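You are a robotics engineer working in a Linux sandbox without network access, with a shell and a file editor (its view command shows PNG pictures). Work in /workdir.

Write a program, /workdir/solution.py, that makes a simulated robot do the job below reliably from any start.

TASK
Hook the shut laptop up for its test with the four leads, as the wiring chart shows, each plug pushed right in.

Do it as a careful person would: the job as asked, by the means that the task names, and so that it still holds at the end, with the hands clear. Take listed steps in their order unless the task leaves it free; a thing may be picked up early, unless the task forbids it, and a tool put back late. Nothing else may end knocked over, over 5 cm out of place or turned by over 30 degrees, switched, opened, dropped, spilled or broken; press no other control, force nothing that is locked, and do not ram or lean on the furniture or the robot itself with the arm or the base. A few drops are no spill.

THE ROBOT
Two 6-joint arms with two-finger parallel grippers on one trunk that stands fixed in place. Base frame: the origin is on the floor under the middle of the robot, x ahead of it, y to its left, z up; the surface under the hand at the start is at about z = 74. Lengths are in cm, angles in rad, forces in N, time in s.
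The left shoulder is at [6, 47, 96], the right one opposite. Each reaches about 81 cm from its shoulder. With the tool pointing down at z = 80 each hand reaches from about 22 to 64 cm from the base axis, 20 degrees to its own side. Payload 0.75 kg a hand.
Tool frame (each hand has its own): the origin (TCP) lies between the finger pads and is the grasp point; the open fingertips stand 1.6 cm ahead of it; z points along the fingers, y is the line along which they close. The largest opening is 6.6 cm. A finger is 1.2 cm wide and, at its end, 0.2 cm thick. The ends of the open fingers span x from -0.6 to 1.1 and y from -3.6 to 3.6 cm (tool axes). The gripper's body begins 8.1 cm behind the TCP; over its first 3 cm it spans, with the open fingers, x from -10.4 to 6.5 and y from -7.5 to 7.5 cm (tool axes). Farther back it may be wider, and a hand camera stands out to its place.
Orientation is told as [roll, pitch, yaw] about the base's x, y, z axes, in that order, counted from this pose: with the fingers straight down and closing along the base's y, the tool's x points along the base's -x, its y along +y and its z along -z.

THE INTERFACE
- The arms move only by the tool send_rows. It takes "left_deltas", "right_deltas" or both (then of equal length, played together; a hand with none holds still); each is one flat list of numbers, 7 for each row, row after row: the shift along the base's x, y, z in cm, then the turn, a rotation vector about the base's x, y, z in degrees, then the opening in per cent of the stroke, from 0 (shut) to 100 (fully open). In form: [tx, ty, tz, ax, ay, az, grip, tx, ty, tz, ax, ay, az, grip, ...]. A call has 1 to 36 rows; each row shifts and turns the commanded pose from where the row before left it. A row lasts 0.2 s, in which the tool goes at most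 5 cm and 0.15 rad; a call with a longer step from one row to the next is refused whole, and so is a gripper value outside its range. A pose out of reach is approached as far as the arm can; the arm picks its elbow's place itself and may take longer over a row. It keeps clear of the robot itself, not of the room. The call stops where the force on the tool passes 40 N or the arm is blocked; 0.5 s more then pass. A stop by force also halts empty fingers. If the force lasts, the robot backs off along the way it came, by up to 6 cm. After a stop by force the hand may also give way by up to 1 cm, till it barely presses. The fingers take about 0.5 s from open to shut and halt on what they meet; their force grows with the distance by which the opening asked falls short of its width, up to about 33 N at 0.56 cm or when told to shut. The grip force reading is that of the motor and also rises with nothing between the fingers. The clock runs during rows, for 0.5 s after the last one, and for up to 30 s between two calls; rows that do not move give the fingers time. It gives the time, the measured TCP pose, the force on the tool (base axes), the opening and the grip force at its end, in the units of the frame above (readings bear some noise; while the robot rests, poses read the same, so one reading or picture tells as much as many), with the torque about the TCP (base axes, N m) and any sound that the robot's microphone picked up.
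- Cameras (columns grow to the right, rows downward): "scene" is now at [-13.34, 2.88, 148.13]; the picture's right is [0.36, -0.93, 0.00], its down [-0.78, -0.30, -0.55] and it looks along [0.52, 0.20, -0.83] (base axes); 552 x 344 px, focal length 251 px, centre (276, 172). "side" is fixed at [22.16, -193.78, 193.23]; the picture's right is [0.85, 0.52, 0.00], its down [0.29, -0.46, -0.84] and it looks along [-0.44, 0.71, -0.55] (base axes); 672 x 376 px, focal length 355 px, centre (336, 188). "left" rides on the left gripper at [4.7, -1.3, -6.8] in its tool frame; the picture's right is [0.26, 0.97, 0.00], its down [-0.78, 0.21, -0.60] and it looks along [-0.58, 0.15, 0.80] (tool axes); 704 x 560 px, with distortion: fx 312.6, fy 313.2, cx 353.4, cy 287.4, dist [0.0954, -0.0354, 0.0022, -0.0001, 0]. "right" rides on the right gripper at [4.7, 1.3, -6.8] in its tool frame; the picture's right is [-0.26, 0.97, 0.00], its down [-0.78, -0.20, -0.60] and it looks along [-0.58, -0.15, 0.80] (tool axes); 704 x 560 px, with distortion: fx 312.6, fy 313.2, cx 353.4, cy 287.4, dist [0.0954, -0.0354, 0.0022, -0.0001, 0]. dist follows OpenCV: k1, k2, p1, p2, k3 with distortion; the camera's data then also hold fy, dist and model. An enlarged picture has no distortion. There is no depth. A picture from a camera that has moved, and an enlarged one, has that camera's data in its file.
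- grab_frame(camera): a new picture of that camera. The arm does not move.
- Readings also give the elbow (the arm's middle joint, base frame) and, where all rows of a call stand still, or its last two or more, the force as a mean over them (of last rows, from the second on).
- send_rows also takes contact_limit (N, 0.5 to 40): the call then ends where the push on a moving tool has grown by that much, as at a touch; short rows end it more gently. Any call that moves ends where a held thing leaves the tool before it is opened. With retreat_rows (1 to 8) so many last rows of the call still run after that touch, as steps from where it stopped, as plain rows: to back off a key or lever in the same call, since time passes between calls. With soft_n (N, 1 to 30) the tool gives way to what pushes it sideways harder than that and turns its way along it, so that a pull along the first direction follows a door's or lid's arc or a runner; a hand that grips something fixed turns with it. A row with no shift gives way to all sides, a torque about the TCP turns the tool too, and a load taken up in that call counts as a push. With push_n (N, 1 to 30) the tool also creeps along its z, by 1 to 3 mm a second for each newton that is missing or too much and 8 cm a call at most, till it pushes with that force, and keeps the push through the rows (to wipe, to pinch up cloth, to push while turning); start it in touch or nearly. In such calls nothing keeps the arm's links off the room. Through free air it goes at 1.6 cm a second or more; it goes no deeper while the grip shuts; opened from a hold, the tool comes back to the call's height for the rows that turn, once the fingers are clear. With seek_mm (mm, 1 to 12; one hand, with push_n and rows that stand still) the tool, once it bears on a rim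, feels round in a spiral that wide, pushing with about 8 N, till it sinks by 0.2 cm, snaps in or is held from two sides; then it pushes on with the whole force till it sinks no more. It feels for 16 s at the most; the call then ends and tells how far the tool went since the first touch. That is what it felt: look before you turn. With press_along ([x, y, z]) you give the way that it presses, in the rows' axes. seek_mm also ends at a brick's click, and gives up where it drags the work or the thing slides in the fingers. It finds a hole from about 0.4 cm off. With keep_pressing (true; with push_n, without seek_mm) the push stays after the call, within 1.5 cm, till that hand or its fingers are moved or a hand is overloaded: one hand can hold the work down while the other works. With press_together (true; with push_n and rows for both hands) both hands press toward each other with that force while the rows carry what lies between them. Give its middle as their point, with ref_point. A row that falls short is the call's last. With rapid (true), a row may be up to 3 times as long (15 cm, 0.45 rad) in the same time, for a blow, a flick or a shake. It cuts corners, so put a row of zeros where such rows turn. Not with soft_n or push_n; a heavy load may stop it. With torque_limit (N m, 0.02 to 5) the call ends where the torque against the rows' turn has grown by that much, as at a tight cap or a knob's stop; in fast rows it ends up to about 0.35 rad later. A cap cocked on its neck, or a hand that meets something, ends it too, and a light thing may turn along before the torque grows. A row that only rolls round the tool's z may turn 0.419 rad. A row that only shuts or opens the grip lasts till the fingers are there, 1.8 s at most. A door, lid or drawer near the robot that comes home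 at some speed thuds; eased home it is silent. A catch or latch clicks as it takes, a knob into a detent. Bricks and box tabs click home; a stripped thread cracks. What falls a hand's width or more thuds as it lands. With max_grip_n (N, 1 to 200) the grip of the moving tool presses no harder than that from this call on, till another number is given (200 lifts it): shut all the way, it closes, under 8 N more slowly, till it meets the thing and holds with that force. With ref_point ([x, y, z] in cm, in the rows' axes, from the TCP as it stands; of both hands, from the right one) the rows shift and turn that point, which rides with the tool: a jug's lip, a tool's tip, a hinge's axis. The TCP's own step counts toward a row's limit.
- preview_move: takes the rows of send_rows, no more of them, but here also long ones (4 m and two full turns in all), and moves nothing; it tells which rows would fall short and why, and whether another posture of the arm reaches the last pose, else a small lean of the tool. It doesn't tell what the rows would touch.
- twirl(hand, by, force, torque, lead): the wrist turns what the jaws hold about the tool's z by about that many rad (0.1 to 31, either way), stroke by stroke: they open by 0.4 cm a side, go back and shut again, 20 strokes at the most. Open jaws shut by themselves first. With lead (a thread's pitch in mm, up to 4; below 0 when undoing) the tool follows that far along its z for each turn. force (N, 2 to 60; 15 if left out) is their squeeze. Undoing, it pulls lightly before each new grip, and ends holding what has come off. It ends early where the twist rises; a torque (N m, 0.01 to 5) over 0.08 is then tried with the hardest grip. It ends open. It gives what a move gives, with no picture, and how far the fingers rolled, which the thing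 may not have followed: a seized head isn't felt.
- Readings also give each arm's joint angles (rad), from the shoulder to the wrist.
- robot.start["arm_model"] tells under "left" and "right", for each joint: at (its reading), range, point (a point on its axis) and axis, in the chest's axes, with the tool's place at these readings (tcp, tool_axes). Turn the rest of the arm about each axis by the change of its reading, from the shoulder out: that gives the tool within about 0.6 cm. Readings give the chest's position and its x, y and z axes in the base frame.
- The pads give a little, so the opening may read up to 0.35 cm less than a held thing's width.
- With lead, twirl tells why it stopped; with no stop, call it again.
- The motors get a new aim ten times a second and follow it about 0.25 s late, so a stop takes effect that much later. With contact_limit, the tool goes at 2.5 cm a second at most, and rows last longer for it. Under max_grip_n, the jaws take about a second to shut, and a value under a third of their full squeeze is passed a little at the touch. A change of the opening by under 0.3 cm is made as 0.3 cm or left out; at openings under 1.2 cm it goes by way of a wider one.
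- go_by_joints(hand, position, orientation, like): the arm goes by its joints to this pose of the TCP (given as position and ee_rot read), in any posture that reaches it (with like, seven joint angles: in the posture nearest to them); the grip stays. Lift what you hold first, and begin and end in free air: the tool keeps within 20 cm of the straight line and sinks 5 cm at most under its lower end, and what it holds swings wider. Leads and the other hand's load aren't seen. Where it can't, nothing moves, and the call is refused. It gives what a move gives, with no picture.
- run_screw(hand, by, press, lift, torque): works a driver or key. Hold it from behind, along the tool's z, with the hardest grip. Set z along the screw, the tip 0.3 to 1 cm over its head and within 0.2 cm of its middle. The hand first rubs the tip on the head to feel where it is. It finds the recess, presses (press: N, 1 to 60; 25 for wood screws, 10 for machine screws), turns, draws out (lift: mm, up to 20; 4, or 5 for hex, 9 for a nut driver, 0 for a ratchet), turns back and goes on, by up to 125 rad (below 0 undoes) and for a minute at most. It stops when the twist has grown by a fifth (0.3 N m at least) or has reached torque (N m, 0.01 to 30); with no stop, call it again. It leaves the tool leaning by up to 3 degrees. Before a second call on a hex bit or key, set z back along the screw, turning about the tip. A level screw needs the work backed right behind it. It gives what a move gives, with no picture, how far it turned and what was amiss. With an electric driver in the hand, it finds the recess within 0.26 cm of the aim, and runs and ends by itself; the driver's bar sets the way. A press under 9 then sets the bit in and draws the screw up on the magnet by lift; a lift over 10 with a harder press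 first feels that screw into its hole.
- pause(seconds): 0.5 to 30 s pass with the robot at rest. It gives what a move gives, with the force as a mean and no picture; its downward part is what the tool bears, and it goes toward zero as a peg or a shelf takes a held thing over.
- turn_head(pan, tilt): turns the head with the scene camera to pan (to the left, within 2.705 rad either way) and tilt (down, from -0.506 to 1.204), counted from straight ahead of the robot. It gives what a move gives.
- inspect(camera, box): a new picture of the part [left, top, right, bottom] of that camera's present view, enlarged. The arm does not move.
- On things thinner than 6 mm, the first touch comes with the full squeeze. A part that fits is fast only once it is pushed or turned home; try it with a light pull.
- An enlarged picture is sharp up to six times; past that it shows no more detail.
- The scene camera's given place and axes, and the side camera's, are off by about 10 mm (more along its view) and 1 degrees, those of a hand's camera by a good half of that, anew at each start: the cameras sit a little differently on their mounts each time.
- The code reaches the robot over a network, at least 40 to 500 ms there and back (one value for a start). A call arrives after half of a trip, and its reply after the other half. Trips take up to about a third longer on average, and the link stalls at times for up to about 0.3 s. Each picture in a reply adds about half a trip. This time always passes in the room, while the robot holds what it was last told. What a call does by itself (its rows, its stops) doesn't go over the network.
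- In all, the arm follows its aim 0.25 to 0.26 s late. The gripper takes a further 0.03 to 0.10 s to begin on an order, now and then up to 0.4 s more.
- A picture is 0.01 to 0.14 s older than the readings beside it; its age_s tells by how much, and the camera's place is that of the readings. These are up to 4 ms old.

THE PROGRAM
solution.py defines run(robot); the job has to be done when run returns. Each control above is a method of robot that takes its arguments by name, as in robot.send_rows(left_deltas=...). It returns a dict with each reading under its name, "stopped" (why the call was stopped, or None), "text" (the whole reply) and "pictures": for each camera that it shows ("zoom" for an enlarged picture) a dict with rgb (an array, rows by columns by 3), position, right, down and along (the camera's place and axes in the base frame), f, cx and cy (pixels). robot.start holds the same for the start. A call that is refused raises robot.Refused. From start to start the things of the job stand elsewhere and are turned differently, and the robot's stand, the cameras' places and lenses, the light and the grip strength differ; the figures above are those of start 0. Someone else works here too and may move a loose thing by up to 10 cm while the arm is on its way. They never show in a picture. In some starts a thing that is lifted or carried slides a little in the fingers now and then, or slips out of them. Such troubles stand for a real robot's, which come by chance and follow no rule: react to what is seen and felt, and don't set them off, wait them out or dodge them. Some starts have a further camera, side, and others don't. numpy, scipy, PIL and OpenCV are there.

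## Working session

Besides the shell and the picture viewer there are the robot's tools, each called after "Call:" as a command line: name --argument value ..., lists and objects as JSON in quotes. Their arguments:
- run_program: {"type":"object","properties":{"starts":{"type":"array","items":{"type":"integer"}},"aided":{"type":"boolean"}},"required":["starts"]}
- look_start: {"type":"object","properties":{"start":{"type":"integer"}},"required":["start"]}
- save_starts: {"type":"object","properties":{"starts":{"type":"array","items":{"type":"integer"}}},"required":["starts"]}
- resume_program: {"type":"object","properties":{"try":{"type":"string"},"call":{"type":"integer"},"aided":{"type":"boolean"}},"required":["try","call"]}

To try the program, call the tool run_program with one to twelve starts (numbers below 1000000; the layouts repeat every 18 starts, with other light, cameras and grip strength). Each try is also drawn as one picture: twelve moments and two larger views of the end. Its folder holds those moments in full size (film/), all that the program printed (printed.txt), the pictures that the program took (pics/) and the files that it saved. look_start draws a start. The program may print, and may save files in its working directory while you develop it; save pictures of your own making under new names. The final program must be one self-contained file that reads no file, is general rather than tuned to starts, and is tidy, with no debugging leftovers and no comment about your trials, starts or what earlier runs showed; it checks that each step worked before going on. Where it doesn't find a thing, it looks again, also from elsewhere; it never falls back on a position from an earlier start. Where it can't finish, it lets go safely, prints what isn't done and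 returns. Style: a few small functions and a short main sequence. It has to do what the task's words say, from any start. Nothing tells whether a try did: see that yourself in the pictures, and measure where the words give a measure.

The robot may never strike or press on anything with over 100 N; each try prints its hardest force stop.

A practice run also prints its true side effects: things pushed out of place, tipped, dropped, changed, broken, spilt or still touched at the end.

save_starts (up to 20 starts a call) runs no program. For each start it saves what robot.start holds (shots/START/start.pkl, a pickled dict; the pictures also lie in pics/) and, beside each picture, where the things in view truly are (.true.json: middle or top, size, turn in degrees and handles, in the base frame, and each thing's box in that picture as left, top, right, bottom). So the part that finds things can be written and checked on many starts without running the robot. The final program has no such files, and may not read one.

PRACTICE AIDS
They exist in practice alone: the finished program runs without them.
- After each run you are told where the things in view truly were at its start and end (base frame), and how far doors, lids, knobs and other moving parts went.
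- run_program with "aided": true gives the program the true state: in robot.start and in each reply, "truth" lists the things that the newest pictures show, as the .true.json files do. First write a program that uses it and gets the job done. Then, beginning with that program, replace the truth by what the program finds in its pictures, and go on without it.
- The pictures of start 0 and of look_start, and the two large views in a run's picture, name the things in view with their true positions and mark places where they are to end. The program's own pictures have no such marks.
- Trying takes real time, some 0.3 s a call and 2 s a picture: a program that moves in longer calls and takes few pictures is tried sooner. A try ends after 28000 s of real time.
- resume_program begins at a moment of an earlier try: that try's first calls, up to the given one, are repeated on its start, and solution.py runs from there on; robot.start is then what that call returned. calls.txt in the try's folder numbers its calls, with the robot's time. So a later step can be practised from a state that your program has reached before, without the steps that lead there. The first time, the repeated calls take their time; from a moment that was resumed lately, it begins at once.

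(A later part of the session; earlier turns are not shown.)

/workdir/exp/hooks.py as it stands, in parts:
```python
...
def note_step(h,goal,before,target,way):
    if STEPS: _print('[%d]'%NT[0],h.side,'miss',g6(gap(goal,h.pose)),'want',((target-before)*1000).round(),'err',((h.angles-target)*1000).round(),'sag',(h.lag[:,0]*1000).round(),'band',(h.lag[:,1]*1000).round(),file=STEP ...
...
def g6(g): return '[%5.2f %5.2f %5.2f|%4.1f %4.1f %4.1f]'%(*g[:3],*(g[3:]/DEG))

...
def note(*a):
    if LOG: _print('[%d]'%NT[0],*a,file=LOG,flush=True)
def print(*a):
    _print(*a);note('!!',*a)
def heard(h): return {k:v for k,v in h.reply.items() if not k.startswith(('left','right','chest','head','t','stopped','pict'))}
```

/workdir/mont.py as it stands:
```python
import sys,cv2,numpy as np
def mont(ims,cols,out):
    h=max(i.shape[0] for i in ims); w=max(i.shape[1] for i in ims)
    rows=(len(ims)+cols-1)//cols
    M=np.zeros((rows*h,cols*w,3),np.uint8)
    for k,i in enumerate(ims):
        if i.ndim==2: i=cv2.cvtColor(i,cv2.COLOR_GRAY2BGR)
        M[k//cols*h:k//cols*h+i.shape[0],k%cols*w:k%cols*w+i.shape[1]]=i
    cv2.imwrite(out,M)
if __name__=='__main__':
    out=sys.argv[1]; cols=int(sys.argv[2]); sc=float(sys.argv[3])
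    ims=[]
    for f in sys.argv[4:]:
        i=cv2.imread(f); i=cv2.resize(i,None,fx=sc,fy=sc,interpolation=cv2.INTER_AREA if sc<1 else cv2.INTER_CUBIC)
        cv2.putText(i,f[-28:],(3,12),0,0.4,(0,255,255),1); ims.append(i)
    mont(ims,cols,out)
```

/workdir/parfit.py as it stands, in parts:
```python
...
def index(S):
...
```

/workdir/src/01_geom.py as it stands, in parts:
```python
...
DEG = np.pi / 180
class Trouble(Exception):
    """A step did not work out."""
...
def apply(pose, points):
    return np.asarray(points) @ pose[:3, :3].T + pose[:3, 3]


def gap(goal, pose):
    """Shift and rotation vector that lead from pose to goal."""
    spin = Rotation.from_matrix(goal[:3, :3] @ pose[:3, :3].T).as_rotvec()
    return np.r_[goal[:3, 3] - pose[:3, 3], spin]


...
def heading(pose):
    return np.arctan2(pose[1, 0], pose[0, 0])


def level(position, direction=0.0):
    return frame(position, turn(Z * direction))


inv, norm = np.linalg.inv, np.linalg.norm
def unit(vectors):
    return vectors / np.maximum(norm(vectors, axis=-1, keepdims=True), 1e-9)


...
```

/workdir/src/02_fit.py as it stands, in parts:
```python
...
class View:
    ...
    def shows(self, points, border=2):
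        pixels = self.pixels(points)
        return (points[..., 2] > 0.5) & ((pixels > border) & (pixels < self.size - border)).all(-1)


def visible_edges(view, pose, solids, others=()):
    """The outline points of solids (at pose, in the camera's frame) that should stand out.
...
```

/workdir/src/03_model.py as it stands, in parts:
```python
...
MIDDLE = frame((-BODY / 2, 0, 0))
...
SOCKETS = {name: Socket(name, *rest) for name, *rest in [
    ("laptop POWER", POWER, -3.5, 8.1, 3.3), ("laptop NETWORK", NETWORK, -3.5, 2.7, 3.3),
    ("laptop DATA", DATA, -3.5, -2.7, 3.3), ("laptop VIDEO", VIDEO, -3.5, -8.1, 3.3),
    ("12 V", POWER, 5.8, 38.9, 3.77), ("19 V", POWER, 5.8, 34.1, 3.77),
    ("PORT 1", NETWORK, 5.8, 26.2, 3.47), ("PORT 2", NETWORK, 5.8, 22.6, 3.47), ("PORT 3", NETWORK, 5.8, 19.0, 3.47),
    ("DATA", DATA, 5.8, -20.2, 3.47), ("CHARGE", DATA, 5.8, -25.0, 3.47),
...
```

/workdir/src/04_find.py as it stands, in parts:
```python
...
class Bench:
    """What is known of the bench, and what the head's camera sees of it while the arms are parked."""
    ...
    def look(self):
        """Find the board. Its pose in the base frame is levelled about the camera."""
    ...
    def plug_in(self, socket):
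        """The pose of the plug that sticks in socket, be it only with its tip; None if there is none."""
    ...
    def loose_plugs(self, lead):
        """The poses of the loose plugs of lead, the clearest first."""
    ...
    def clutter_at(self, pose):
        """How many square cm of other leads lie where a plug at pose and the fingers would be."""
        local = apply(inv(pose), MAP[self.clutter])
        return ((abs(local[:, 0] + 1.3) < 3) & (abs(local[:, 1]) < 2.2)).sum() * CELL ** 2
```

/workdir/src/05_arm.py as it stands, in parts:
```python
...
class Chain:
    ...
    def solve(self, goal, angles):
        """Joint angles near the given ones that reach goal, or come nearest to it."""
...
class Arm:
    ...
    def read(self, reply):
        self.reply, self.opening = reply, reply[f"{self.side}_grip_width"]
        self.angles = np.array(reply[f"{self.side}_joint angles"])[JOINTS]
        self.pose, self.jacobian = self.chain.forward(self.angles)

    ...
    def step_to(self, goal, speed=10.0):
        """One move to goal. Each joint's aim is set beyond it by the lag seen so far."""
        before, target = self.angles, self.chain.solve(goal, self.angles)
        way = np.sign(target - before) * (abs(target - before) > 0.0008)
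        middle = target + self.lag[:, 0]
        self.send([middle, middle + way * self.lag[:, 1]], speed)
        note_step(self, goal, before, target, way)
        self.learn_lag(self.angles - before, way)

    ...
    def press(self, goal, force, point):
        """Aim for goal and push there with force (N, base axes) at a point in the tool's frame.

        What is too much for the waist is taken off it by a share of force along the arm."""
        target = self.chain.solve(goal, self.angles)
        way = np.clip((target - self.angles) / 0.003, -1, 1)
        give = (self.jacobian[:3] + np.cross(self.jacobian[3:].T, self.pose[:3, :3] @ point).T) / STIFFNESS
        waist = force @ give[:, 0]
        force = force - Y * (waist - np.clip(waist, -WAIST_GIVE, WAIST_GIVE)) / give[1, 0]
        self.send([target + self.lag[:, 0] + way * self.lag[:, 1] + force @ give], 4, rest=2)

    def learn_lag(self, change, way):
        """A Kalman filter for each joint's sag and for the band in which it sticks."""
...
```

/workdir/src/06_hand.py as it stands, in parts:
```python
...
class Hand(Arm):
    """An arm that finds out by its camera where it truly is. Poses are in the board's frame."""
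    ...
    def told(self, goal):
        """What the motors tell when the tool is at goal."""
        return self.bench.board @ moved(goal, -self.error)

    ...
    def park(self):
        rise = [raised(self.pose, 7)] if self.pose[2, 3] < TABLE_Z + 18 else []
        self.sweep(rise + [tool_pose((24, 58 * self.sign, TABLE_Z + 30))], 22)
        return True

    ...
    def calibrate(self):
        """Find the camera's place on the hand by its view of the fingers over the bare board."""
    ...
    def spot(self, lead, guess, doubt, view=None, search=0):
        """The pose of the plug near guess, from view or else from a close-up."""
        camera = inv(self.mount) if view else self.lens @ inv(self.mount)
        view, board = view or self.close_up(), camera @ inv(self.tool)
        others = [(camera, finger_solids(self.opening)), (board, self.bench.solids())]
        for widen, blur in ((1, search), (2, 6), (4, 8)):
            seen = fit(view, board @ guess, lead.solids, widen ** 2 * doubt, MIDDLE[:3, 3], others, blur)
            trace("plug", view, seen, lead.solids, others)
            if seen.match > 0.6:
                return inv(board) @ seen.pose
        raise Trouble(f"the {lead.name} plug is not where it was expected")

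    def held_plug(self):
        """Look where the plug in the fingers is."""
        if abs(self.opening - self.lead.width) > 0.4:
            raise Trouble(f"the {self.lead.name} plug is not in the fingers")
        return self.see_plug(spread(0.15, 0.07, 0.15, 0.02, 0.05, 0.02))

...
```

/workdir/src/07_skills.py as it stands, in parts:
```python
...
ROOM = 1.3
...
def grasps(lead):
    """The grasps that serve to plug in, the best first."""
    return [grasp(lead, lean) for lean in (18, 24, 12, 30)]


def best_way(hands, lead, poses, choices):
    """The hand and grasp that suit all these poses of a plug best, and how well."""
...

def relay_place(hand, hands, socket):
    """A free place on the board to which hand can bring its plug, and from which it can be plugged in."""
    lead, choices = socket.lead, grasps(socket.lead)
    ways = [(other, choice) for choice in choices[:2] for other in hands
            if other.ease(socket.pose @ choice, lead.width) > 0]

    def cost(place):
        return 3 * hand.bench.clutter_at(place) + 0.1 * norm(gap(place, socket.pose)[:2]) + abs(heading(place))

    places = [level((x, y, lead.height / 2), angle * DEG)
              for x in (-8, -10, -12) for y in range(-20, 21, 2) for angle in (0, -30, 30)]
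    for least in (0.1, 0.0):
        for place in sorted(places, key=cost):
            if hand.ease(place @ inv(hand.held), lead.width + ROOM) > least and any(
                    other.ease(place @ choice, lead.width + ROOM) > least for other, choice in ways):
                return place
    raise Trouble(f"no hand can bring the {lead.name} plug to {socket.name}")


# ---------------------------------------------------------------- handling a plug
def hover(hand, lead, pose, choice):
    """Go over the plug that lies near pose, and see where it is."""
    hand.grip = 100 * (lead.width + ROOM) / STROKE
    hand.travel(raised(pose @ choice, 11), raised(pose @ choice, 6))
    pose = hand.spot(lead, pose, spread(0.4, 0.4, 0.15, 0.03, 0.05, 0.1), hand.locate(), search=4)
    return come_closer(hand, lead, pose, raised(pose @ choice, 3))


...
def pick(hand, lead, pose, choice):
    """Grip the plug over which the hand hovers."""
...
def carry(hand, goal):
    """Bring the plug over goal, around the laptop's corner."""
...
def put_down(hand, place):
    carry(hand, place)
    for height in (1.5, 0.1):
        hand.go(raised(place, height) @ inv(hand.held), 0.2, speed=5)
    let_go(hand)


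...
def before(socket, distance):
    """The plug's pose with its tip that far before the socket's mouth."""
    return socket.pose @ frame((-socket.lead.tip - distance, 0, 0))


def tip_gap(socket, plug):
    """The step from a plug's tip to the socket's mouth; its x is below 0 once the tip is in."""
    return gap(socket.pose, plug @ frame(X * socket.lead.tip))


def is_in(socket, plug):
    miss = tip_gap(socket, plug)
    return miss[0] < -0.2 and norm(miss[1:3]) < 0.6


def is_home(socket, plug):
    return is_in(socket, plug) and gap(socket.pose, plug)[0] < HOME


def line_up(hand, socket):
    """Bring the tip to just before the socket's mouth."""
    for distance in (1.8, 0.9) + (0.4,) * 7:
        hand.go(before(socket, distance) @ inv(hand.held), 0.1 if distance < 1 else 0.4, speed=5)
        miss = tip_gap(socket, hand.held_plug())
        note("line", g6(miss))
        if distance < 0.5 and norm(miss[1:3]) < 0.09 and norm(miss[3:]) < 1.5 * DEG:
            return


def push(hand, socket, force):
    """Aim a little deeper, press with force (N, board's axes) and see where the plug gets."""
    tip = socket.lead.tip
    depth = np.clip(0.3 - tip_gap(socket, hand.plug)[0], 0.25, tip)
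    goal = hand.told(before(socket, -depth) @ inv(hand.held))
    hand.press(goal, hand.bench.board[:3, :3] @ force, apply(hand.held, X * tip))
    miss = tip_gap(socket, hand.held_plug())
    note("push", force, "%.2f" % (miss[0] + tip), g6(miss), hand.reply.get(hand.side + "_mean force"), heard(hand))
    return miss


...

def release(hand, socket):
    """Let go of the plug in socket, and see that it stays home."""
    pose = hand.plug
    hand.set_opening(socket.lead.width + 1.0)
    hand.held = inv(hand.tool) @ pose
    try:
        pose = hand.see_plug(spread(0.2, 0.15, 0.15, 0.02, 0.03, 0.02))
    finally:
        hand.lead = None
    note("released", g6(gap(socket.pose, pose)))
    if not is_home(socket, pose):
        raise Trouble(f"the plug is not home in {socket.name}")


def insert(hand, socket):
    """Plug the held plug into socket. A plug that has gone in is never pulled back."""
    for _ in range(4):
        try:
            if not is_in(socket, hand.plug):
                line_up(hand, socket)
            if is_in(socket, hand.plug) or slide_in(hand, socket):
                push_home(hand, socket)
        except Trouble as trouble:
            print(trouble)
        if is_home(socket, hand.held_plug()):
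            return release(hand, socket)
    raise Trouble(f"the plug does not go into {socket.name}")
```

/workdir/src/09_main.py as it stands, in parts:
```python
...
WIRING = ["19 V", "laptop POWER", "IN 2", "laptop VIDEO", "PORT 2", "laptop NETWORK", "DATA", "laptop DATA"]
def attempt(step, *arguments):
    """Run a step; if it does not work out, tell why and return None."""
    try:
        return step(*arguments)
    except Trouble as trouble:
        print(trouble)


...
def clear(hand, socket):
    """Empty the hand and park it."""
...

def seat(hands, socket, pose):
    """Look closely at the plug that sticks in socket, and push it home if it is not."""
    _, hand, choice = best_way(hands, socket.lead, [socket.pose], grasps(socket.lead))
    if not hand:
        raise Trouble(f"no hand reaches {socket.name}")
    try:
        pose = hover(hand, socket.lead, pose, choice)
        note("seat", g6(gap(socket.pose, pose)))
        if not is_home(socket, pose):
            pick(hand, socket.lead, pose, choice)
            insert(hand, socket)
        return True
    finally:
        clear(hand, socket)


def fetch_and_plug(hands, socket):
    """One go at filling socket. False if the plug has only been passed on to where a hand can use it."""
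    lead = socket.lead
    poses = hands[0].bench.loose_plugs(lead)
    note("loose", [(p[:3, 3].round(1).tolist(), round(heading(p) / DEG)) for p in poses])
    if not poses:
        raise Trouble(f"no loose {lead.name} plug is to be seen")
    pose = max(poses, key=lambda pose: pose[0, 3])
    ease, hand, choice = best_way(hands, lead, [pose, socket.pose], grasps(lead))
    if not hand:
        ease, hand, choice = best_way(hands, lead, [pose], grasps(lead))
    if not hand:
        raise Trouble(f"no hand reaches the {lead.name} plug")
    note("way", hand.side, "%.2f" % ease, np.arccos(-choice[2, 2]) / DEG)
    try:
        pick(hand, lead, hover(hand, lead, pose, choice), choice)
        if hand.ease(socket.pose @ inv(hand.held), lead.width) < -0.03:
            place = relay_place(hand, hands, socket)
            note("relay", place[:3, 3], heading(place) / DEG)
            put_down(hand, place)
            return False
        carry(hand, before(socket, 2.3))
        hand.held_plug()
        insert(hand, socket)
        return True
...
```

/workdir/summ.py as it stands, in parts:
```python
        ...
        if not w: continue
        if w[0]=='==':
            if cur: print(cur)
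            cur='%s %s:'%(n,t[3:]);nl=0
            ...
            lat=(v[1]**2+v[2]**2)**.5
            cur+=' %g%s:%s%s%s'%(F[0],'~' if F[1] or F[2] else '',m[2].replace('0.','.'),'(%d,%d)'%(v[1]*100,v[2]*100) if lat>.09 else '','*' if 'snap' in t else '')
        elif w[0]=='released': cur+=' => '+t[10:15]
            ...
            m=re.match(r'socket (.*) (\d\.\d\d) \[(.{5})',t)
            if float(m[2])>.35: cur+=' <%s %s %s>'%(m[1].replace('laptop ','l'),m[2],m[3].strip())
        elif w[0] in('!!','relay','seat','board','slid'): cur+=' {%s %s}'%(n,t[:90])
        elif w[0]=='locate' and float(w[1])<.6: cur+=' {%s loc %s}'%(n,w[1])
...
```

View /workdir/v/c1.png

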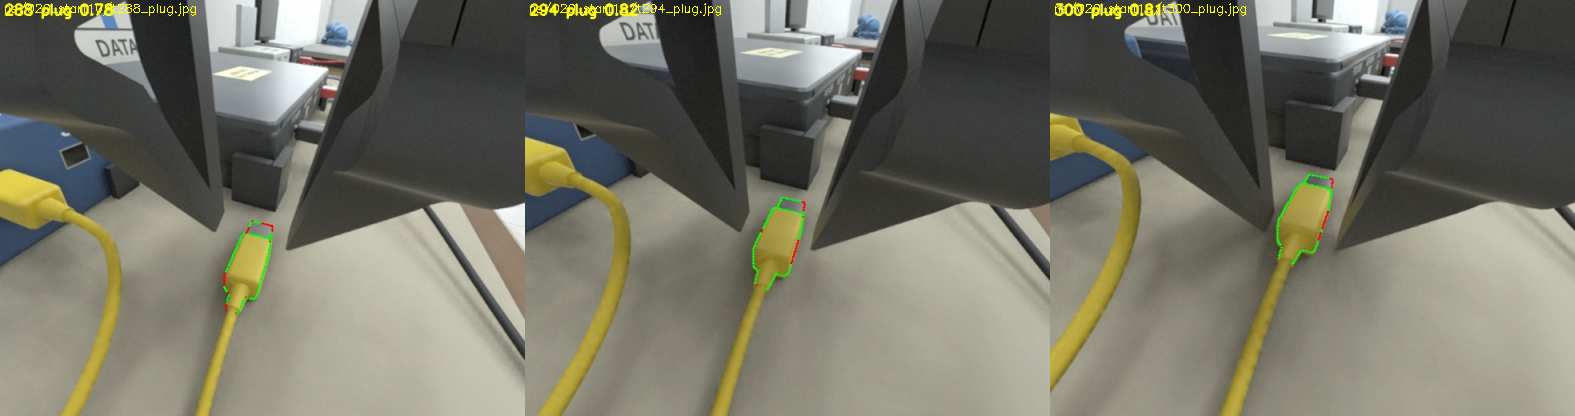

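```bash
cd /workdir && cat > ed.py <<'E'
def sub(f,a,b):
    f='/workdir/src/'+f;s=open(f).read();assert s.count(a)==1,(f,a,s.count(a));open(f,'w').write(s.replace(a,b))
def between(f,a,b,new):
    f='/workdir/src/'+f;s=open(f).read();assert s.count(a)==1,(f,a,s.count(a));i=s.index(a);j=s.index(b,i+1) if b else len(s);open(f,'w').write(s[:i]+new+s[j:])
E
python3 - <<'E'
from ed import *
sub('06_hand.py','''        for widen, blur in ((1, search), (2, 6), (4, 8)):
''','''        if view.shows(apply(board @ guess, MIDDLE[:3, 3])) and len(visible_edges(view, board @ guess, lead.solids, others)) < 25:
            note("few edges")
            return guess
        for widen, blur in ((1, search), (2, 6), (4, 8)):
''')
sub('06_hand.py','''"""The pose of the plug near guess, from view or else from a close-up."""''','''"""The pose of the plug near guess, from view or else from a close-up.

        Where the plug would hardly stand out from its backdrop, guess holds."""''')
between('07_skills.py','def relay_place(','# -----','''def relay_place(hand, hands, socket):
    """A free place on the board to which hand can bring its plug, and from which it can be plugged in."""
    lead, slant = socket.lead, np.clip(heading(hand.plug) / 2, -45 * DEG, 45 * DEG)
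    ways = [(other, choice) for choice in grasps(lead) for other in hands if other.ease(socket.pose @ choice, lead.width + ROOM) > 0]

    def ease(place):
        take = [max((other.ease(level(place[:3, 3], angle) @ choice, lead.width + ROOM) for other, choice in ways), default=-1)
                for angle in (0, slant)]
        return min(hand.ease(place @ inv(hand.held), lead.width + ROOM), *take, 0.2)

    places = [level((x, y, lead.height / 2), slant) for x in (-9, -12) for y in range(-18, 19, 2)]
    rated = [(ease(place), 0.04 * hand.bench.clutter_at(place) + 0.002 * norm(gap(place, socket.pose)[:2]), place) for place in places]
    margin, _, place = max(rated, key=lambda one: one[0] - one[1] if one[0] > 0 else -9)
    if margin <= 0:
        raise Trouble(f"no hand can bring the {lead.name} plug to {socket.name}")
    return place


''')
between('07_skills.py','def push(','def release(','''def push(hand, socket, force, lead=0.3):
    """Aim deeper by lead, press with force (N, board's axes) and see where the plug gets."""
    tip = socket.lead.tip
    depth = min(max(-tip_gap(socket, hand.plug)[0], -0.05) + lead, tip)
    goal = hand.told(before(socket, -depth) @ inv(hand.held))
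    hand.press(goal, hand.bench.board[:3, :3] @ force, apply(hand.held, X * tip))
    miss = tip_gap(socket, hand.held_plug())
    note("push", force, "%.2f" % (miss[0] + tip), g6(miss), hand.reply.get(hand.side + "_mean force"), heard(hand))
    return miss


def slide_in(hand, socket):
    """Press lightly, and slide the tip off the rim till it is in the mouth."""
    force, lead = np.zeros(3), 0.3
    for _ in range(7):
        miss = push(hand, socket, force, lead)
        caught = norm(miss[1:3]) > 0.07
        if miss[0] < (-0.28 if caught else -0.15):
            return True
        if caught:
            force, lead = np.r_[2, force[1:] + 2 * unit(miss[1:3])], 0.15
        else:
            force, lead = X * min(force[0] + 4, 12), 0.3
    return False


def push_home(hand, socket):
    """Push harder step by step, till the plug's body meets the socket and stays there."""
    for force in (8, 14, 20, 25, 29, 32, 36):
        met = is_home(socket, hand.plug)
        miss = push(hand, socket, force * (X - 0.06 * Z))
        snapped = "snap" in str(hand.reply.get("heard"))
        if is_home(socket, hand.plug) and (snapped or force >= (20 if met else 25)) or miss[0] > -0.15:
            break
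    hand.press(hand.pose, 3 * hand.bench.board[:3, 0], np.zeros(3))


''')
sub('07_skills.py','''    for _ in range(4):
        try:
            if not is_in(socket, hand.plug):
''','''    for _ in range(4):
        if not can_insert(hand, socket):
            raise Trouble(f"the {socket.lead.name} plug has shifted in the fingers")
        try:
            if not is_in(socket, hand.plug):
''')
sub('07_skills.py','''def line_up(''','''def can_insert(hand, socket):
    return hand.ease(socket.pose @ inv(hand.held), socket.lead.width) > -0.03


def line_up(''')
sub('05_arm.py','''force @ give], 4, rest=2)
''','''force @ give], 4, rest=2)
        note_step(self, goal, before, target, way)
''')
sub('05_arm.py','''        target = self.chain.solve(goal, self.angles)
        way = np.clip((target - self.angles) / 0.003, -1, 1)''','''        before, target = self.angles, self.chain.solve(goal, self.angles)
        way = np.clip((target - before) / 0.003, -1, 1)''')
between('09_main.py','def seat(',None,'''def seat(hands, socket, pose):
    """Grip the plug that sticks in socket, and push it home."""
    _, hand, choice = best_way(hands, socket.lead, [socket.pose], grasps(socket.lead))
    if not hand:
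        raise Trouble(f"no hand reaches {socket.name}")
    try:
        pose = hover(hand, socket.lead, pose, choice)
        note("seat", g6(gap(socket.pose, pose)))
        pick(hand, socket.lead, pose, choice)
        insert(hand, socket)
        return True
    finally:
        clear(hand, socket)


def choose_plug(hands, socket):
    """A loose plug for socket with a hand and a grasp; if possible, with those that can plug it in."""
    lead = socket.lead
    poses = sorted(hands[0].bench.loose_plugs(lead), key=lambda pose: -pose[0, 3])
    note("loose", [(p[:3, 3].round(1).tolist(), round(heading(p) / DEG)) for p in poses])
    for pose, goals in itertools.product(poses, ([socket.pose], [])):
        ease, hand, choice = best_way(hands, lead, [pose, *goals], grasps(lead))
        if hand:
            note("way", hand.side, "%.2f" % ease, np.arccos(-choice[2, 2]) / DEG)
            return pose, hand, choice
    raise Trouble(f"no loose {lead.name} plug is to be seen in reach")


def fetch_and_plug(hands, socket):
    """One go at filling socket. False if the plug has only been passed on to where a hand can use it."""
    pose, hand, choice = choose_plug(hands, socket)
    try:
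        pick(hand, socket.lead, hover(hand, socket.lead, pose, choice), choice)
        if not can_insert(hand, socket):
            place = relay_place(hand, hands, socket)
            note("relay", place[:3, 3], heading(place) / DEG)
            put_down(hand, place)
            return False
        carry(hand, before(socket, 2.3))
        hand.held_plug()
        insert(hand, socket)
        return True
    finally:
        clear(hand, socket)


def connect(bench, hands, socket):
    """One go at socket. True once its plug has been seen home."""
    note("==", socket.name)
    bench.look()
    pose = bench.plug_in(socket)
    return fetch_and_plug(hands, socket) if pose is None else seat(hands, socket, pose)


def check(bench):
    """Keep as plugged only those sockets in which the head's camera sees a plug right in."""
    bench.look()
    poses = [bench.plug_in(socket) for socket in bench.plugged]
    bench.plugged = [socket for socket, pose in zip(bench.plugged, poses) if pose is not None and gap(socket.pose, pose)[0] < 0.18]


def set_up(bench, hands):
    for hand in hands:
        hand.park()
    bench.look()
    for hand in hands:
        hand.calibrate()
        hand.park()
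    return True


def run(robot):
    bench = Bench(robot)
    hands = [Hand(robot, side, bench) for side in ("left", "right")]
    todo = sockets = [SOCKETS[name] for name in WIRING]
    ready = any(attempt(set_up, bench, hands) for _ in range(3))
    for _ in range(3 * ready):
        for socket in todo:
            if any(attempt(connect, bench, hands, socket) for _ in range(4)):
                bench.plugged.append(socket)
        attempt(check, bench)
        todo = [socket for socket in sockets if socket not in bench.plugged]
        if not todo:
            return print("All eight plugs are home.")
    print("Not done:", ", ".join(socket.name for socket in todo))
''')
s=open('summ.py').read().replace("'board','slid')","'board','slid','few')").replace("'~' if F[1] or F[2] else ''","'~' if F[0]==2 else ''");open('summ.py','w').write(s)
E
python3 build.py exp/hooks.py && python3 -c "import solution"
```

```text
(no output)
```

Call:
run_program --starts '[10,8,14,12,1,2]' --aided true

```text
start 10: the program ran to its end; ended at 921 s after 649 calls; force stops 0; side effects: none; picture: runs/021_start10/film.png
truly, at the start (base frame, cm): black power lead middle [44.0, 26.0, 75.1]; black power plug middle [46.6, 11.3, 75.4], turned -180.0 degrees; black power plug middle [41.6, 11.2, 75.4], turned -180.0 degrees; yellow network lead middle [53.4, 27.8, 75.1]; yellow network plug middle [56.0, 14.6, 75.4], turned -180.0 degrees; yellow network plug middle [51.0, 14.6, 75.4], turned -180.0 degrees; blue data lead middle [53.8, -38.0, 75.0]; blue data plug middle [56.2, -25.1, 75.3], turned 0.0 degrees; blue data plug middle [51.2, -25.1, 75.3], turned 0.0 degrees; red video lead middle [44.4, -36.3, 75.0]; red video plug middle [46.8, -21.6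, 75.3], turned 0.0 degrees; red video plug middle [41.8, -21.7, 75.3], turned 0.0 degrees; drive dock middle [66.3, -27.6, 80.7], turned -90.0 degrees; shut laptop middle [61.4, -5.1, 78.7], turned -90.0 degrees; beige work board middle [55.4, -5.1, 76.0], turned -90.0 degrees; test monitor middle [66.4, -41.5, 82.1], turned -90.0 degrees
truly, at the end (base frame, cm): black power lead middle [43.3, 20.0, 76.0]; black power plug middle [59.8, 29.0, 78.6], turned -88.0 degrees; black power plug middle [50.6, 3.0, 78.1], turned -92.0 degrees; yellow network lead middle [44.0, 10.2, 76.4]; yellow network plug middle [60.0, 17.5, 78.3], turned -88.0 degrees; yellow network plug middle [50.9, -2.4, 78.1], turned -91.0 degrees; blue data lead middle [44.2, -20.0, 76.3]; blue data plug middle [60.1, -25.3, 78.3], turned -90.0 degrees; blue data plug middle [50.7, -7.9, 78.2], turned -89.0 degrees; red video lead middle [46.6, -33.5, 76.4]; red video plug middle [60.2, -43.9, 78.3], turned -90.0 degrees; red video plug middle [50.7, -13.3, 78.1], turned -89.0 degrees
All eight plugs are home.

start 8: the program ran to its end; ended at 1080 s after 788 calls; force stops 0; side effects: none; picture: runs/021_start8/film.png
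truly, at the start (base frame, cm): black power lead middle [42.9, 20.0, 75.1]; black power plug middle [45.6, 5.3, 75.4], turned -179.0 degrees; black power plug middle [40.6, 5.2, 75.4], turned -179.0 degrees; yellow network lead middle [52.3, 21.9, 75.1]; yellow network plug middle [54.9, 8.8, 75.4], turned -179.0 degrees; yellow network plug middle [49.9, 8.7, 75.4], turned -179.0 degrees; blue data lead middle [53.2, -43.9, 75.0]; blue data plug middle [55.5, -30.9, 75.3], turned 1.0 degrees; blue data plug middle [50.5, -31.0, 75.3], turned 1.0 degrees; red video lead middle [43.7, -42.3, 75.0]; red video plug middle [46.0, -27.6, 75.3], turned 1.0 degrees; red video plug middle [41.0, -27.6, 75.3], turned 1.0 degrees; shut laptop middle [60.5, -10.9, 78.7], turned -89.0 degrees; beige work board middle [54.5, -11.0, 76.0], turned -89.0 degrees; network switch middle [65.0, 11.7, 77.7], turned -89.0 degrees; drive dock middle [65.6, -33.5, 80.7], turned -89.0 degrees
truly, at the end (base frame, cm): black power lead middle [45.6, 15.0, 75.6]; black power plug middle [58.6, 23.1, 78.6], turned -88.0 degrees; black power plug middle [44.1, -3.0, 75.4], turned 100.0 degrees; yellow network lead middle [42.9, 4.3, 76.2]; yellow network plug middle [58.9, 11.6, 78.3], turned -87.0 degrees; yellow network plug middle [49.9, -8.3, 78.1], turned -91.0 degrees; blue data lead middle [43.3, -25.8, 76.3]; blue data plug middle [59.3, -31.1, 78.3], turned -90.0 degrees; blue data plug middle [49.8, -13.8, 78.1], turned -88.0 degrees; red video lead middle [45.3, -39.2, 76.3]; red video plug middle [59.6, -49.8, 78.3], turned -90.0 degrees; red video plug middle [49.9, -19.2, 78.1], turned -88.0 degrees
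the black power plug is not where it was expected
the black power plug is not where it was expected
the black power plug is not where it was expected
the black power plug is not where it was expected
the black power plug is not where it was expected
no loose black power plug is to be seen in reach
no loose black power plug is to be seen in reach
no loose black power plug is to be seen in reach
no loose black power plug is to be seen in reach
no loose black power plug is to be seen in reach
no loose black power plug is to be seen in reach
no loose black power plug is to be seen in reach
Not done: laptop POWER

start 14: the program ran to its end; ended at 682 s after 628 calls; force stops 0; side effects: none; picture: runs/021_start14/film.png
truly, at the start (base frame, cm): black power lead middle [43.3, 27.9, 75.1]; black power plug middle [45.7, 13.2, 75.4], turned 180.0 degrees; black power plug middle [40.7, 13.2, 75.4], turned 180.0 degrees; yellow network lead middle [52.7, 29.6, 75.1]; yellow network plug middle [55.1, 16.4, 75.4], turned 180.0 degrees; yellow network plug middle [50.1, 16.5, 75.4], turned 180.0 degrees; blue data lead middle [52.3, -36.2, 75.0]; blue data plug middle [54.9, -23.3, 75.3], turned 0.0 degrees; blue data plug middle [49.9, -23.3, 75.3], turned 0.0 degrees; red video lead middle [42.9, -34.4, 75.0]; red video plug middle [45.5, -19.7, 75.3], turned 0.0 degrees; red video plug middle [40.5, -19.7, 75.3], turned 0.0 degrees; beige work board middle [54.3, -3.3, 76.0], turned -90.0 degrees; shut laptop middle [60.3, -3.4, 78.7], turned -90.0 degrees; network switch middle [65.3, 19.2, 77.7], turned -90.0 degrees; power unit middle [65.3, 33.1, 78.1], turned -90.0 degrees
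truly, at the end (base frame, cm): black power lead middle [42.2, 21.2, 76.0]; black power plug middle [49.6, 4.8, 78.1], turned -92.0 degrees; yellow network lead middle [43.0, 12.2, 76.3]; yellow network plug middle [59.2, 19.2, 78.3], turned -90.0 degrees; yellow network plug middle [49.7, -0.6, 78.1], turned -91.0 degrees; blue data lead middle [42.8, -18.1, 76.2]; blue data plug middle [58.7, -23.5, 78.3], turned -91.0 degrees; blue data plug middle [49.5, -6.0, 78.2], turned -90.0 degrees; red video lead middle [45.8, -31.6, 76.4]; red video plug middle [49.5, -11.5, 78.1], turned -90.0 degrees
All eight plugs are home.

start 12: the program ran to its end; ended at 584 s after 590 calls; force stops 0; side effects: none; picture: runs/021_start12/film.png
truly, at the start (base frame, cm): black power lead middle [39.2, 18.8, 75.1]; black power plug middle [41.5, 4.1, 75.4], turned 179.0 degrees; black power plug middle [36.5, 4.1, 75.4], turned 179.0 degrees; yellow network lead middle [48.6, 20.4, 75.1]; yellow network plug middle [50.9, 7.3, 75.4], turned 179.0 degrees; yellow network plug middle [45.9, 7.3, 75.4], turned 179.0 degrees; blue data lead middle [47.9, -45.3, 75.0]; blue data plug middle [50.6, -32.4, 75.3], turned -1.0 degrees; blue data plug middle [45.6, -32.4, 75.3], turned -1.0 degrees; red video lead middle [38.6, -43.5, 75.0]; red video plug middle [41.2, -28.8, 75.3], turned -1.0 degrees; red video plug middle [36.2, -28.8, 75.3], turned -1.0 degrees; drive dock middle [60.6, -35.2, 80.7], turned -91.0 degrees; test monitor middle [60.5, -49.1, 82.1], turned -91.0 degrees; shut laptop middle [56.1, -12.5, 78.7], turned -91.0 degrees; beige work board middle [50.1, -12.5, 76.0], turned -91.0 degrees
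truly, at the end (base frame, cm): black power lead middle [37.9, 12.1, 75.9]; black power plug middle [54.8, 21.5, 78.6], turned -89.0 degrees; black power plug middle [45.4, -4.3, 78.1], turned -92.0 degrees; yellow network lead middle [38.8, 3.1, 76.3]; yellow network plug middle [54.9, 10.1, 78.3], turned -90.0 degrees; yellow network plug middle [45.5, -9.6, 78.1], turned -92.0 degrees; blue data lead middle [38.5, -27.1, 76.3]; blue data plug middle [54.4, -32.7, 78.3], turned -91.0 degrees; blue data plug middle [45.2, -15.1, 78.1], turned -90.0 degrees; red video lead middle [41.5, -40.8, 76.4]; red video plug middle [54.2, -51.4, 78.3], turned -91.0 degrees; red video plug middle [45.2, -20.5, 78.1], turned -90.0 degrees
All eight plugs are home.

start 1: the program ran to its end; ended at 529 s after 539 calls; force stops 0; side effects: none; picture: runs/021_start1/film.png
truly, at the start (base frame, cm): black power lead middle [28.3, 27.3, 75.1]; black power plug middle [30.9, 12.6, 75.4], turned -180.0 degrees; black power plug middle [25.9, 12.6, 75.4], turned -180.0 degrees; yellow network lead middle [37.7, 29.1, 75.1]; yellow network plug middle [40.3, 16.0, 75.4], turned -180.0 degrees; yellow network plug middle [35.3, 15.9, 75.4], turned -180.0 degrees; blue data lead middle [38.2, -36.7, 75.0]; blue data plug middle [40.6, -23.7, 75.3], turned 0.0 degrees; blue data plug middle [35.6, -23.8, 75.3], turned 0.0 degrees; red video lead middle [28.8, -35.0, 75.0]; red video plug middle [31.2, -20.3, 75.3], turned 0.0 degrees; red video plug middle [26.2, -20.3, 75.3], turned 0.0 degrees; shut laptop middle [45.8, -3.7, 78.7], turned -90.0 degrees; network switch middle [50.4, 18.9, 77.7], turned -90.0 degrees; beige work board middle [39.8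, -3.8, 76.0], turned -90.0 degrees; drive dock middle [50.7, -26.3, 80.7], turned -90.0 degrees
truly, at the end (base frame, cm): black power lead middle [27.2, 20.5, 76.0]; black power plug middle [34.9, 4.4, 78.1], turned -91.0 degrees; yellow network lead middle [28.2, 11.7, 76.3]; yellow network plug middle [35.1, -1.0, 78.1], turned -91.0 degrees; blue data lead middle [28.4, -18.4, 76.3]; blue data plug middle [44.4, -23.9, 78.3], turned -90.0 degrees; blue data plug middle [35.0, -6.5, 78.2], turned -90.0 degrees; red video lead middle [30.4, -31.8, 76.3]; red video plug middle [44.5, -42.6, 78.3], turned -91.0 degrees; red video plug middle [35.0, -11.9, 78.1], turned -89.0 degrees; test monitor middle [51.0, -40.2, 82.1], turned -90.0 degrees
All eight plugs are home.

start 2: the program ran to its end; ended at 677 s after 556 calls; force stops 0; side effects: none; picture: runs/021_start2/film.png
truly, at the start (base frame, cm): black power lead middle [28.2, 37.5, 75.1]; black power plug middle [30.7, 22.8, 75.4], turned -180.0 degrees; black power plug middle [25.7, 22.8, 75.4], turned -180.0 degrees; yellow network lead middle [37.6, 39.2, 75.1]; yellow network plug middle [40.1, 26.1, 75.4], turned -180.0 degrees; yellow network plug middle [35.1, 26.1, 75.4], turned -180.0 degrees; blue data lead middle [37.7, -26.5, 75.0]; blue data plug middle [40.2, -13.6, 75.3], turned 0.0 degrees; blue data plug middle [35.2, -13.6, 75.3], turned 0.0 degrees; red video lead middle [28.3, -24.8, 75.0]; red video plug middle [30.8, -10.1, 75.3], turned 0.0 degrees; red video plug middle [25.8, -10.1, 75.3], turned 0.0 degrees; shut laptop middle [45.4, 6.4, 78.7], turned -90.0 degrees; drive dock middle [50.3, -16.2, 80.7], turned -90.0 degrees; beige work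 board middle [39.4, 6.4, 76.0], turned -90.0 degrees; network switch middle [50.2, 29.0, 77.7], turned -90.0 degrees
truly, at the end (base frame, cm): black power lead middle [28.2, 37.5, 75.1]; black power plug middle [30.8, 22.8, 75.4], turned -180.0 degrees; black power plug middle [25.8, 22.8, 75.4], turned -180.0 degrees; yellow network lead middle [28.0, 21.9, 76.2]; yellow network plug middle [44.0, 28.9, 78.3], turned -89.0 degrees; yellow network plug middle [34.8, 9.0, 78.1], turned -91.0 degrees; blue data lead middle [28.0, -8.4, 76.3]; blue data plug middle [43.9, -13.8, 78.3], turned -91.0 degrees; blue data plug middle [34.6, 3.6, 78.1], turned -89.0 degrees; red video lead middle [31.0, -21.8, 76.4]; red video plug middle [44.1, -32.5, 78.3], turned -90.0 degrees; red video plug middle [34.7, -1.8, 78.1], turned -90.0 degrees; power unit middle [50.3, 42.9, 78.1], turned -90.0 degrees
no loose black power plug is to be seen in reach
no loose black power plug is to be seen in reach
no loose black power plug is to be seen in reach
no loose black power plug is to be seen in reach
no loose black power plug is to be seen in reach
no loose black power plug is to be seen in reach
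no loose black power plug is to be seen in reach
no loose black power plug is to be seen in reach
no loose black power plug is to be seen in reach
no loose black power plug is to be seen in reach
no loose black power plug is to be seen in reach
no loose black power plug is to be seen in reach
no loose black power plug is to be seen in reach
no loose black power plug is to be seen in reach
no loose black power plug is to be seen in reach
no loose black power plug is to be seen in reach
no loose black power plug is to be seen in reach
no loose black power plug is to be seen in reach
no loose black power plug is to be seen in reach
no loose black power plug is to be seen in reach
no loose black power plug is to be seen in reach
no loose black power plug is to be seen in reach
no loose black power plug is to be seen in reach
no loose black power plug is to be seen in reach
Not done: 19 V, laptop POWER
```

```bash
cd /workdir; python3 - <<'E'
s=open('summ.py').read()
s=s.replace("        if w[0]=='==':\n            if cur: print(cur)","        if w[0]=='==':\n            if cur and 'no loose' not in cur: print(cur)")
s=s.replace("if float(m[2])>.35: cur+=","if .4<float(m[2])<.8 or float(m[2])>.8 and abs(float(m[3]))>.1: cur+=").replace("t[:90]","t[:60]")
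open('summ.py','w').write(s)
E
python3 summ.py runs/021_start{10,8,14,12,1,2}
```

```text
##### runs/021_start10 board [58.35 -4.58 76.18] 0.00015295
[5] 19 V: L 0.25/18 L3 0:.79(6,22) 2~:.74 2~:.75 8:.54 14:.38 20:-.02* => -0.07
[54] laptop POWER: L 0.14/30 {[76] few edges} L3 0:.76 2~:.61 {[87] few edges} 8:.31 {[88] few edges} 14:-.14* {[89] few edges} {[90] few edges} => -0.16
[90] IN 2: R 0.25/18 L3 0:.78 4:.63 8:.53 14:.38 20:-.05* => -0.02
[132] laptop VIDEO: R 0.25/18 L4 0:.84(12,23) 2~:.72 8:.55 14:.41 20:-.03* => -0.02
[180] PORT 2: L 0.18/18 {held 1.39 [ 0.26 -0.04  0.03| 0.2 -0.1  0.1]} L3 0:1.38(32,17) 2~:1.14 2~:1.13 8:.84 14:.59 20:.17(-1,-12) 25:.04 =>  0.03
[232] laptop NETWORK: L 0.25/18 {[258] relay [-12.    -2.     0.65] -43.346323408666116}
[258] laptop NETWORK: R 0.03/24 {[273] pm 0.55} {[280] pm 0.54} {[283] pm 0.48} L6 0:1.22(-31,3) 2~:.99(9,2) 8:.55(9,2) 14:.09 20:-.06 => -0.01
[310] DATA: R 0.25/18 L6 0:.85(7,60) 2~:.83(9,45) 2~:.74(5,-14) 2~:.73 8:.60 14:.17 20:-.05 25:-.06 => -0.05
[368] laptop DATA: R 0.23/24 {[390] pm 0.45} L5 0:.78 4:.59 8:.55 14:.34 20:-.07* => -0.06 {[434] !! All eight plugs are home.}
##### runs/021_start8 board [ 56.21 -10.67  76.  ] 0.01834
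 {[5] loc 0.54}
[5] 19 V: L 0.25/18 L6 0:.89 4:.67 8:.51 14:.35 20:-.07* => -0.05
[63] laptop POWER: L 0.25/18 {[91] relay [-12.    8.    0.6] -44.84297461497491}
[91] laptop POWER: R 0.23/18 {[113] pm 0.50} {[114] pm 0.49} {[115] pm 0.43} {[115] !! the black power plug is not where it was expected}
[115] laptop POWER: R 0.23/18 {[134] loc 0.50} {[137] pm 0.54} {[138] pm 0.56} {[139] !! the black power plug is not where it was expected}
[139] laptop POWER: R 0.23/18 {[158] loc 0.50} {[163] pm 0.39} {[164] pm 0.49} {[165] pm 0.52} {[165] !! the black power plug is not where it was expected}
[165] IN 2: R 0.25/18 L3 0:.75(14,1) 2~:.69(11,0) 2~:.64 8:.50 14:.12 20:-.04 => -0.01
[209] laptop VIDEO: R 0.25/18 L6 0:.79 4:.67 8:.59 14:.44 20:.10 25:-.06 => -0.02
[261] PORT 2: L 0.13/24 L5 0:1.31(9,-47) 2~:1.14(-8,9) 2~:1.06 2~:1.14(9,-4) 2~:1.12 8:.84(-4,-14) 14:.48(-5,-31) 20:.26(-5,-32) 25:-.01(-3,-37)* {[317] pm 0.34} =>  0.10
[318] laptop NETWORK: L 0.25/18 {[336] relay [-12.     4.     0.65] -43.985359164674605}
[336] laptop NETWORK: R 0.12/18 {[354] pm 0.54} {[359] pm 0.46} {[360] pm 0.57} L6 0:1.18(10,14) 2~:1.04 8:.55 14:.25 20:-.02* =>  0.01
[389] DATA: R 0.25/18 L3 0:.85 4:.68 8:.56 14:.31 20:-.08* => -0.07
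[431] laptop DATA: R 0.25/18 L3 0:.73 2~:.67 8:.54 14:.36 20:-.08* => -0.04 <19 V 0.74 -0.06>
[488] laptop POWER: R 0.09/24 {[521] few edges} {[523] pm 0.57} {[524] pm 0.57} {[525] pm 0.57} {[525] !! the black power plug is not where it was expected} {[527] pm 0.57} {[528] pm 0.57} {[529] pm 0.57} {[529] !! the black power plug is not where it was expected}
[652] laptop POWER: {[670] !! no loose black power plug is to be seen in reach} <19 V 0.73 -0.06> {[685] !! Not done: laptop POWER}
##### runs/021_start14 board [55.38 -2.17 75.36] -0.0029503
[5] 19 V: L 0.25/18 L5 0:.90(-15,27) 2~:.71 8:.50 14:.19 20:-.15* => -0.15
[65] laptop POWER: L 0.23/18 L6 0:.79 8:.56 14:.35 20:.24 25:-.18* => -0.21
[133] IN 2: R 0.25/18 L3 0:.81 4:.57 8:.37 14:.03* =>  0.05
[175] laptop VIDEO: R 0.25/18 L5 0:.84(-21,-3) 2~:.77 2~:.73 8:.63 14:.50 20:.06* => -0.01
[225] PORT 2: L 0.21/18 L3 0:1.03 8:.64 14:.21 20:-.00 25:-.00 =>  0.03
[267] laptop NETWORK: L 0.09/30 L4 0:1.14(-13,10) 2~:.97 8:.52 14:.40 20:-.04* => -0.02
[311] DATA: R 0.25/18 L4 0:.89(0,83) 2~:.85(13,64) 2~:.83(10,53) 2~:.84(3,45) 2~:.73(-9,-4) 2~:.65 2~:.61 8:.42 14:-.04* => -0.04
[367] laptop DATA: R 0.24/18 L5 0:.83(-16,2) 2~:.84(-14,1) 2~:.67 8:.48 14:.18 20:-.06 25:-.06 => -0.03 <lPOWER 0.96 0.12> {[436] !! All eight plugs are home.}
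##### runs/021_start12 board [ 51.62 -12.75  77.21] -0.0184
[5] 19 V: L 0.25/18 L4 0:.75 8:.48 14:.32 20:-.03* => -0.08
[56] laptop POWER: L 0.02/30 L7 0:.83(32,-21) 2~:.83(34,-21) 2~:.62 {[101] few edges} 8:.39 {[102] few edges} 14:.05 {[103] few edges} 20:-.16* {[104] few edges} {[105] few edges} => -0.22
[105] IN 2: R 0.25/18 L3 0:.68 8:.48 14:.39 20:.14 25:-.08* => -0.06
[147] laptop VIDEO: R 0.25/18 L4 0:.78 4:.56 8:.44(2,9) 14:.37(3,9) 20:-.10* => -0.06
[191] PORT 2: L 0.21/18 L5 0:1.22(-4,20) 2~:1.04 8:.73 14:.59 20:.46 25:.21 29:.02* =>  0.01
[243] laptop NETWORK: L 0.25/18 {[267] relay [-12.     6.     0.65] -43.267140413277936}
[267] laptop NETWORK: R 0.22/18 L3 0:1.02 8:.54 14:.22 20:-.04* => -0.03
[304] DATA: R 0.25/18 L4 0:.81(-12,4) 2~:.74 2~:.71 8:.57 14:.37 20:-.08* => -0.06
[350] laptop DATA: R 0.25/18 L3 0:.79(-11,2) 2~:.61 8:.39 14:-.06* => -0.05 <19 V 0.71 0.16> <lPOWER 0.95 0.11> {[405] !! All eight plugs are home.}
##### runs/021_start1 board [40.46 -3.47 76.8 ] 0.01157251
[5] 19 V: L 0.25/18 L3 0:.87 4:.69 8:.52 14:.37 20:-.09* => -0.07
[63] laptop POWER: L 0.25/18 L3 0:.83 2~:.82 8:.60 14:.38 20:-.10* => -0.08
[119] IN 2: R 0.25/18 L3 0:.78 4:.67 8:.63 14:.48 20:.34 25:-.04* => -0.03
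[163] laptop VIDEO: R 0.25/18 L3 0:.83(-17,1) 2~:.73 8:.57(7,6) 14:.35(7,7) 20:-.04* => -0.02
[207] PORT 2: L 0.25/18 {[233] pm 0.52} L3 0:1.13 8:.65 14:.25 20:-.02* => -0.00
[254] laptop NETWORK: L 0.25/18 L3 0:1.10 2~:.98 8:.76 14:.41 20:.11 25:-.05 => -0.05
[298] DATA: R 0.25/18 L3 0:.79(-11,4) 2~:.75 2~:.72 8:.56 14:.36 20:-.11* => -0.06
[342] laptop DATA: R 0.25/18 L7 0:.82(-13,-18) 2~:.74 2~:.61 8:.47 14:.36 20:-.11* => -0.02 <lPOWER 0.99 0.11> {[409] !! All eight plugs are home.}
##### runs/021_start2 board [40.5   5.41 76.34] -0.0077272
[197] IN 2: R 0.25/18 L3 0:.75 4:.66 8:.59 14:.40 20:.02* => -0.01
[241] laptop VIDEO: R 0.25/18 L4 0:.82 4:.71 8:.64 14:.41 20:-.06* => -0.06
[285] PORT 2: L 0.25/18 L4 0:1.05 8:.55 14:.05* =>  0.07
[327] laptop NETWORK: L 0.25/18 L3 0:1.07 8:.56 14:.21 20:-.05 25:-.06 => -0.03
[371] DATA: R 0.25/18 L4 0:.77(-10,7) 2~:.72 8:.45 14:.28 20:-.11* => -0.10
[417] laptop DATA: R 0.25/18 L4 0:.86 4:.83(-10,-1) 2~:.78 6:.72 8:.68 14:.60 20:.34 25:-.03 => -0.00 <lNETWORK 0.74 -0.01>
[851] laptop POWER: {[875] !! no loose black power plug is to be seen in reach} <lNETWORK 0.76 -0.01> {[888] !! Not done: 19 V, laptop POWER}
```

```bash
cd /workdir && sed -n 1,8p runs/021_start2/log.txt; ls runs/021_start2 | sed -n 14,26p | tr '\n' ' '; python3 mont.py v/c1.png 3 1.0 runs/021_start2/t009_zoom.jpg runs/021_start2/t01[0-4]_*.jpg; sed -n '/^\[91\] ==/,/^\[115\] ==/p' runs/021_start8/log.txt | cut -c1-130;  python3 mont.py v/c2.png 4 0.68 runs/021_start8/t{104,106,110,111,112,113,115,139}_*.jpg
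```

```text
[1] board [40.5   5.41 76.34] -0.007727202281904385
[3]    locate 0.95 sd 2.62 jump [ 1.17 -0.45  1.55| 1.2  0.4  0.3]
[5]    locate 0.93 sd 2.68 jump [ 1.02 -1.06  1.90|-0.7 -0.0 -2.4]
[5] == 19 V
[8] socket 19 V 0.19 [ 0.30 -0.00 -0.00| 0.0  0.0 -0.0]
[29] loose []
[29] !! no loose black power plug is to be seen in reach
[29] == 19 V
t006_board.jpg t007_zoom.jpg t008_socket.jpg t009_zoom.jpg t010_found.jpg t011_found.jpg t012_found.jpg t013_found.jpg t014_found.jpg t015_found.jpg t016_zoom.jpg t017_found.jpg t018_found.jpg [91] == laptop POWER
[94] socket laptop POWER 0.19 [ 0.86 -0.00  0.00|-0.0 -0.3 -0.0]
[109] loose [([-14.1, 10.1, 0.6], 131)]
[109] way right 0.23 17.999999999999986
[110]    locate 0.74 sd 0.57 jump [-0.37 -0.18 -0.07| 0.1  0.7  0.6]
[111]    plug match 0.62
[112]    locate 0.96 sd 0.33 jump [-0.27 -0.00  0.19| 0.5  0.2  0.4]
[113]    plug match 0.50
[114]    plug match 0.49
[115]    plug match 0.43
[115] !! the black power plug is not where it was expected
[115] == laptop POWER
```

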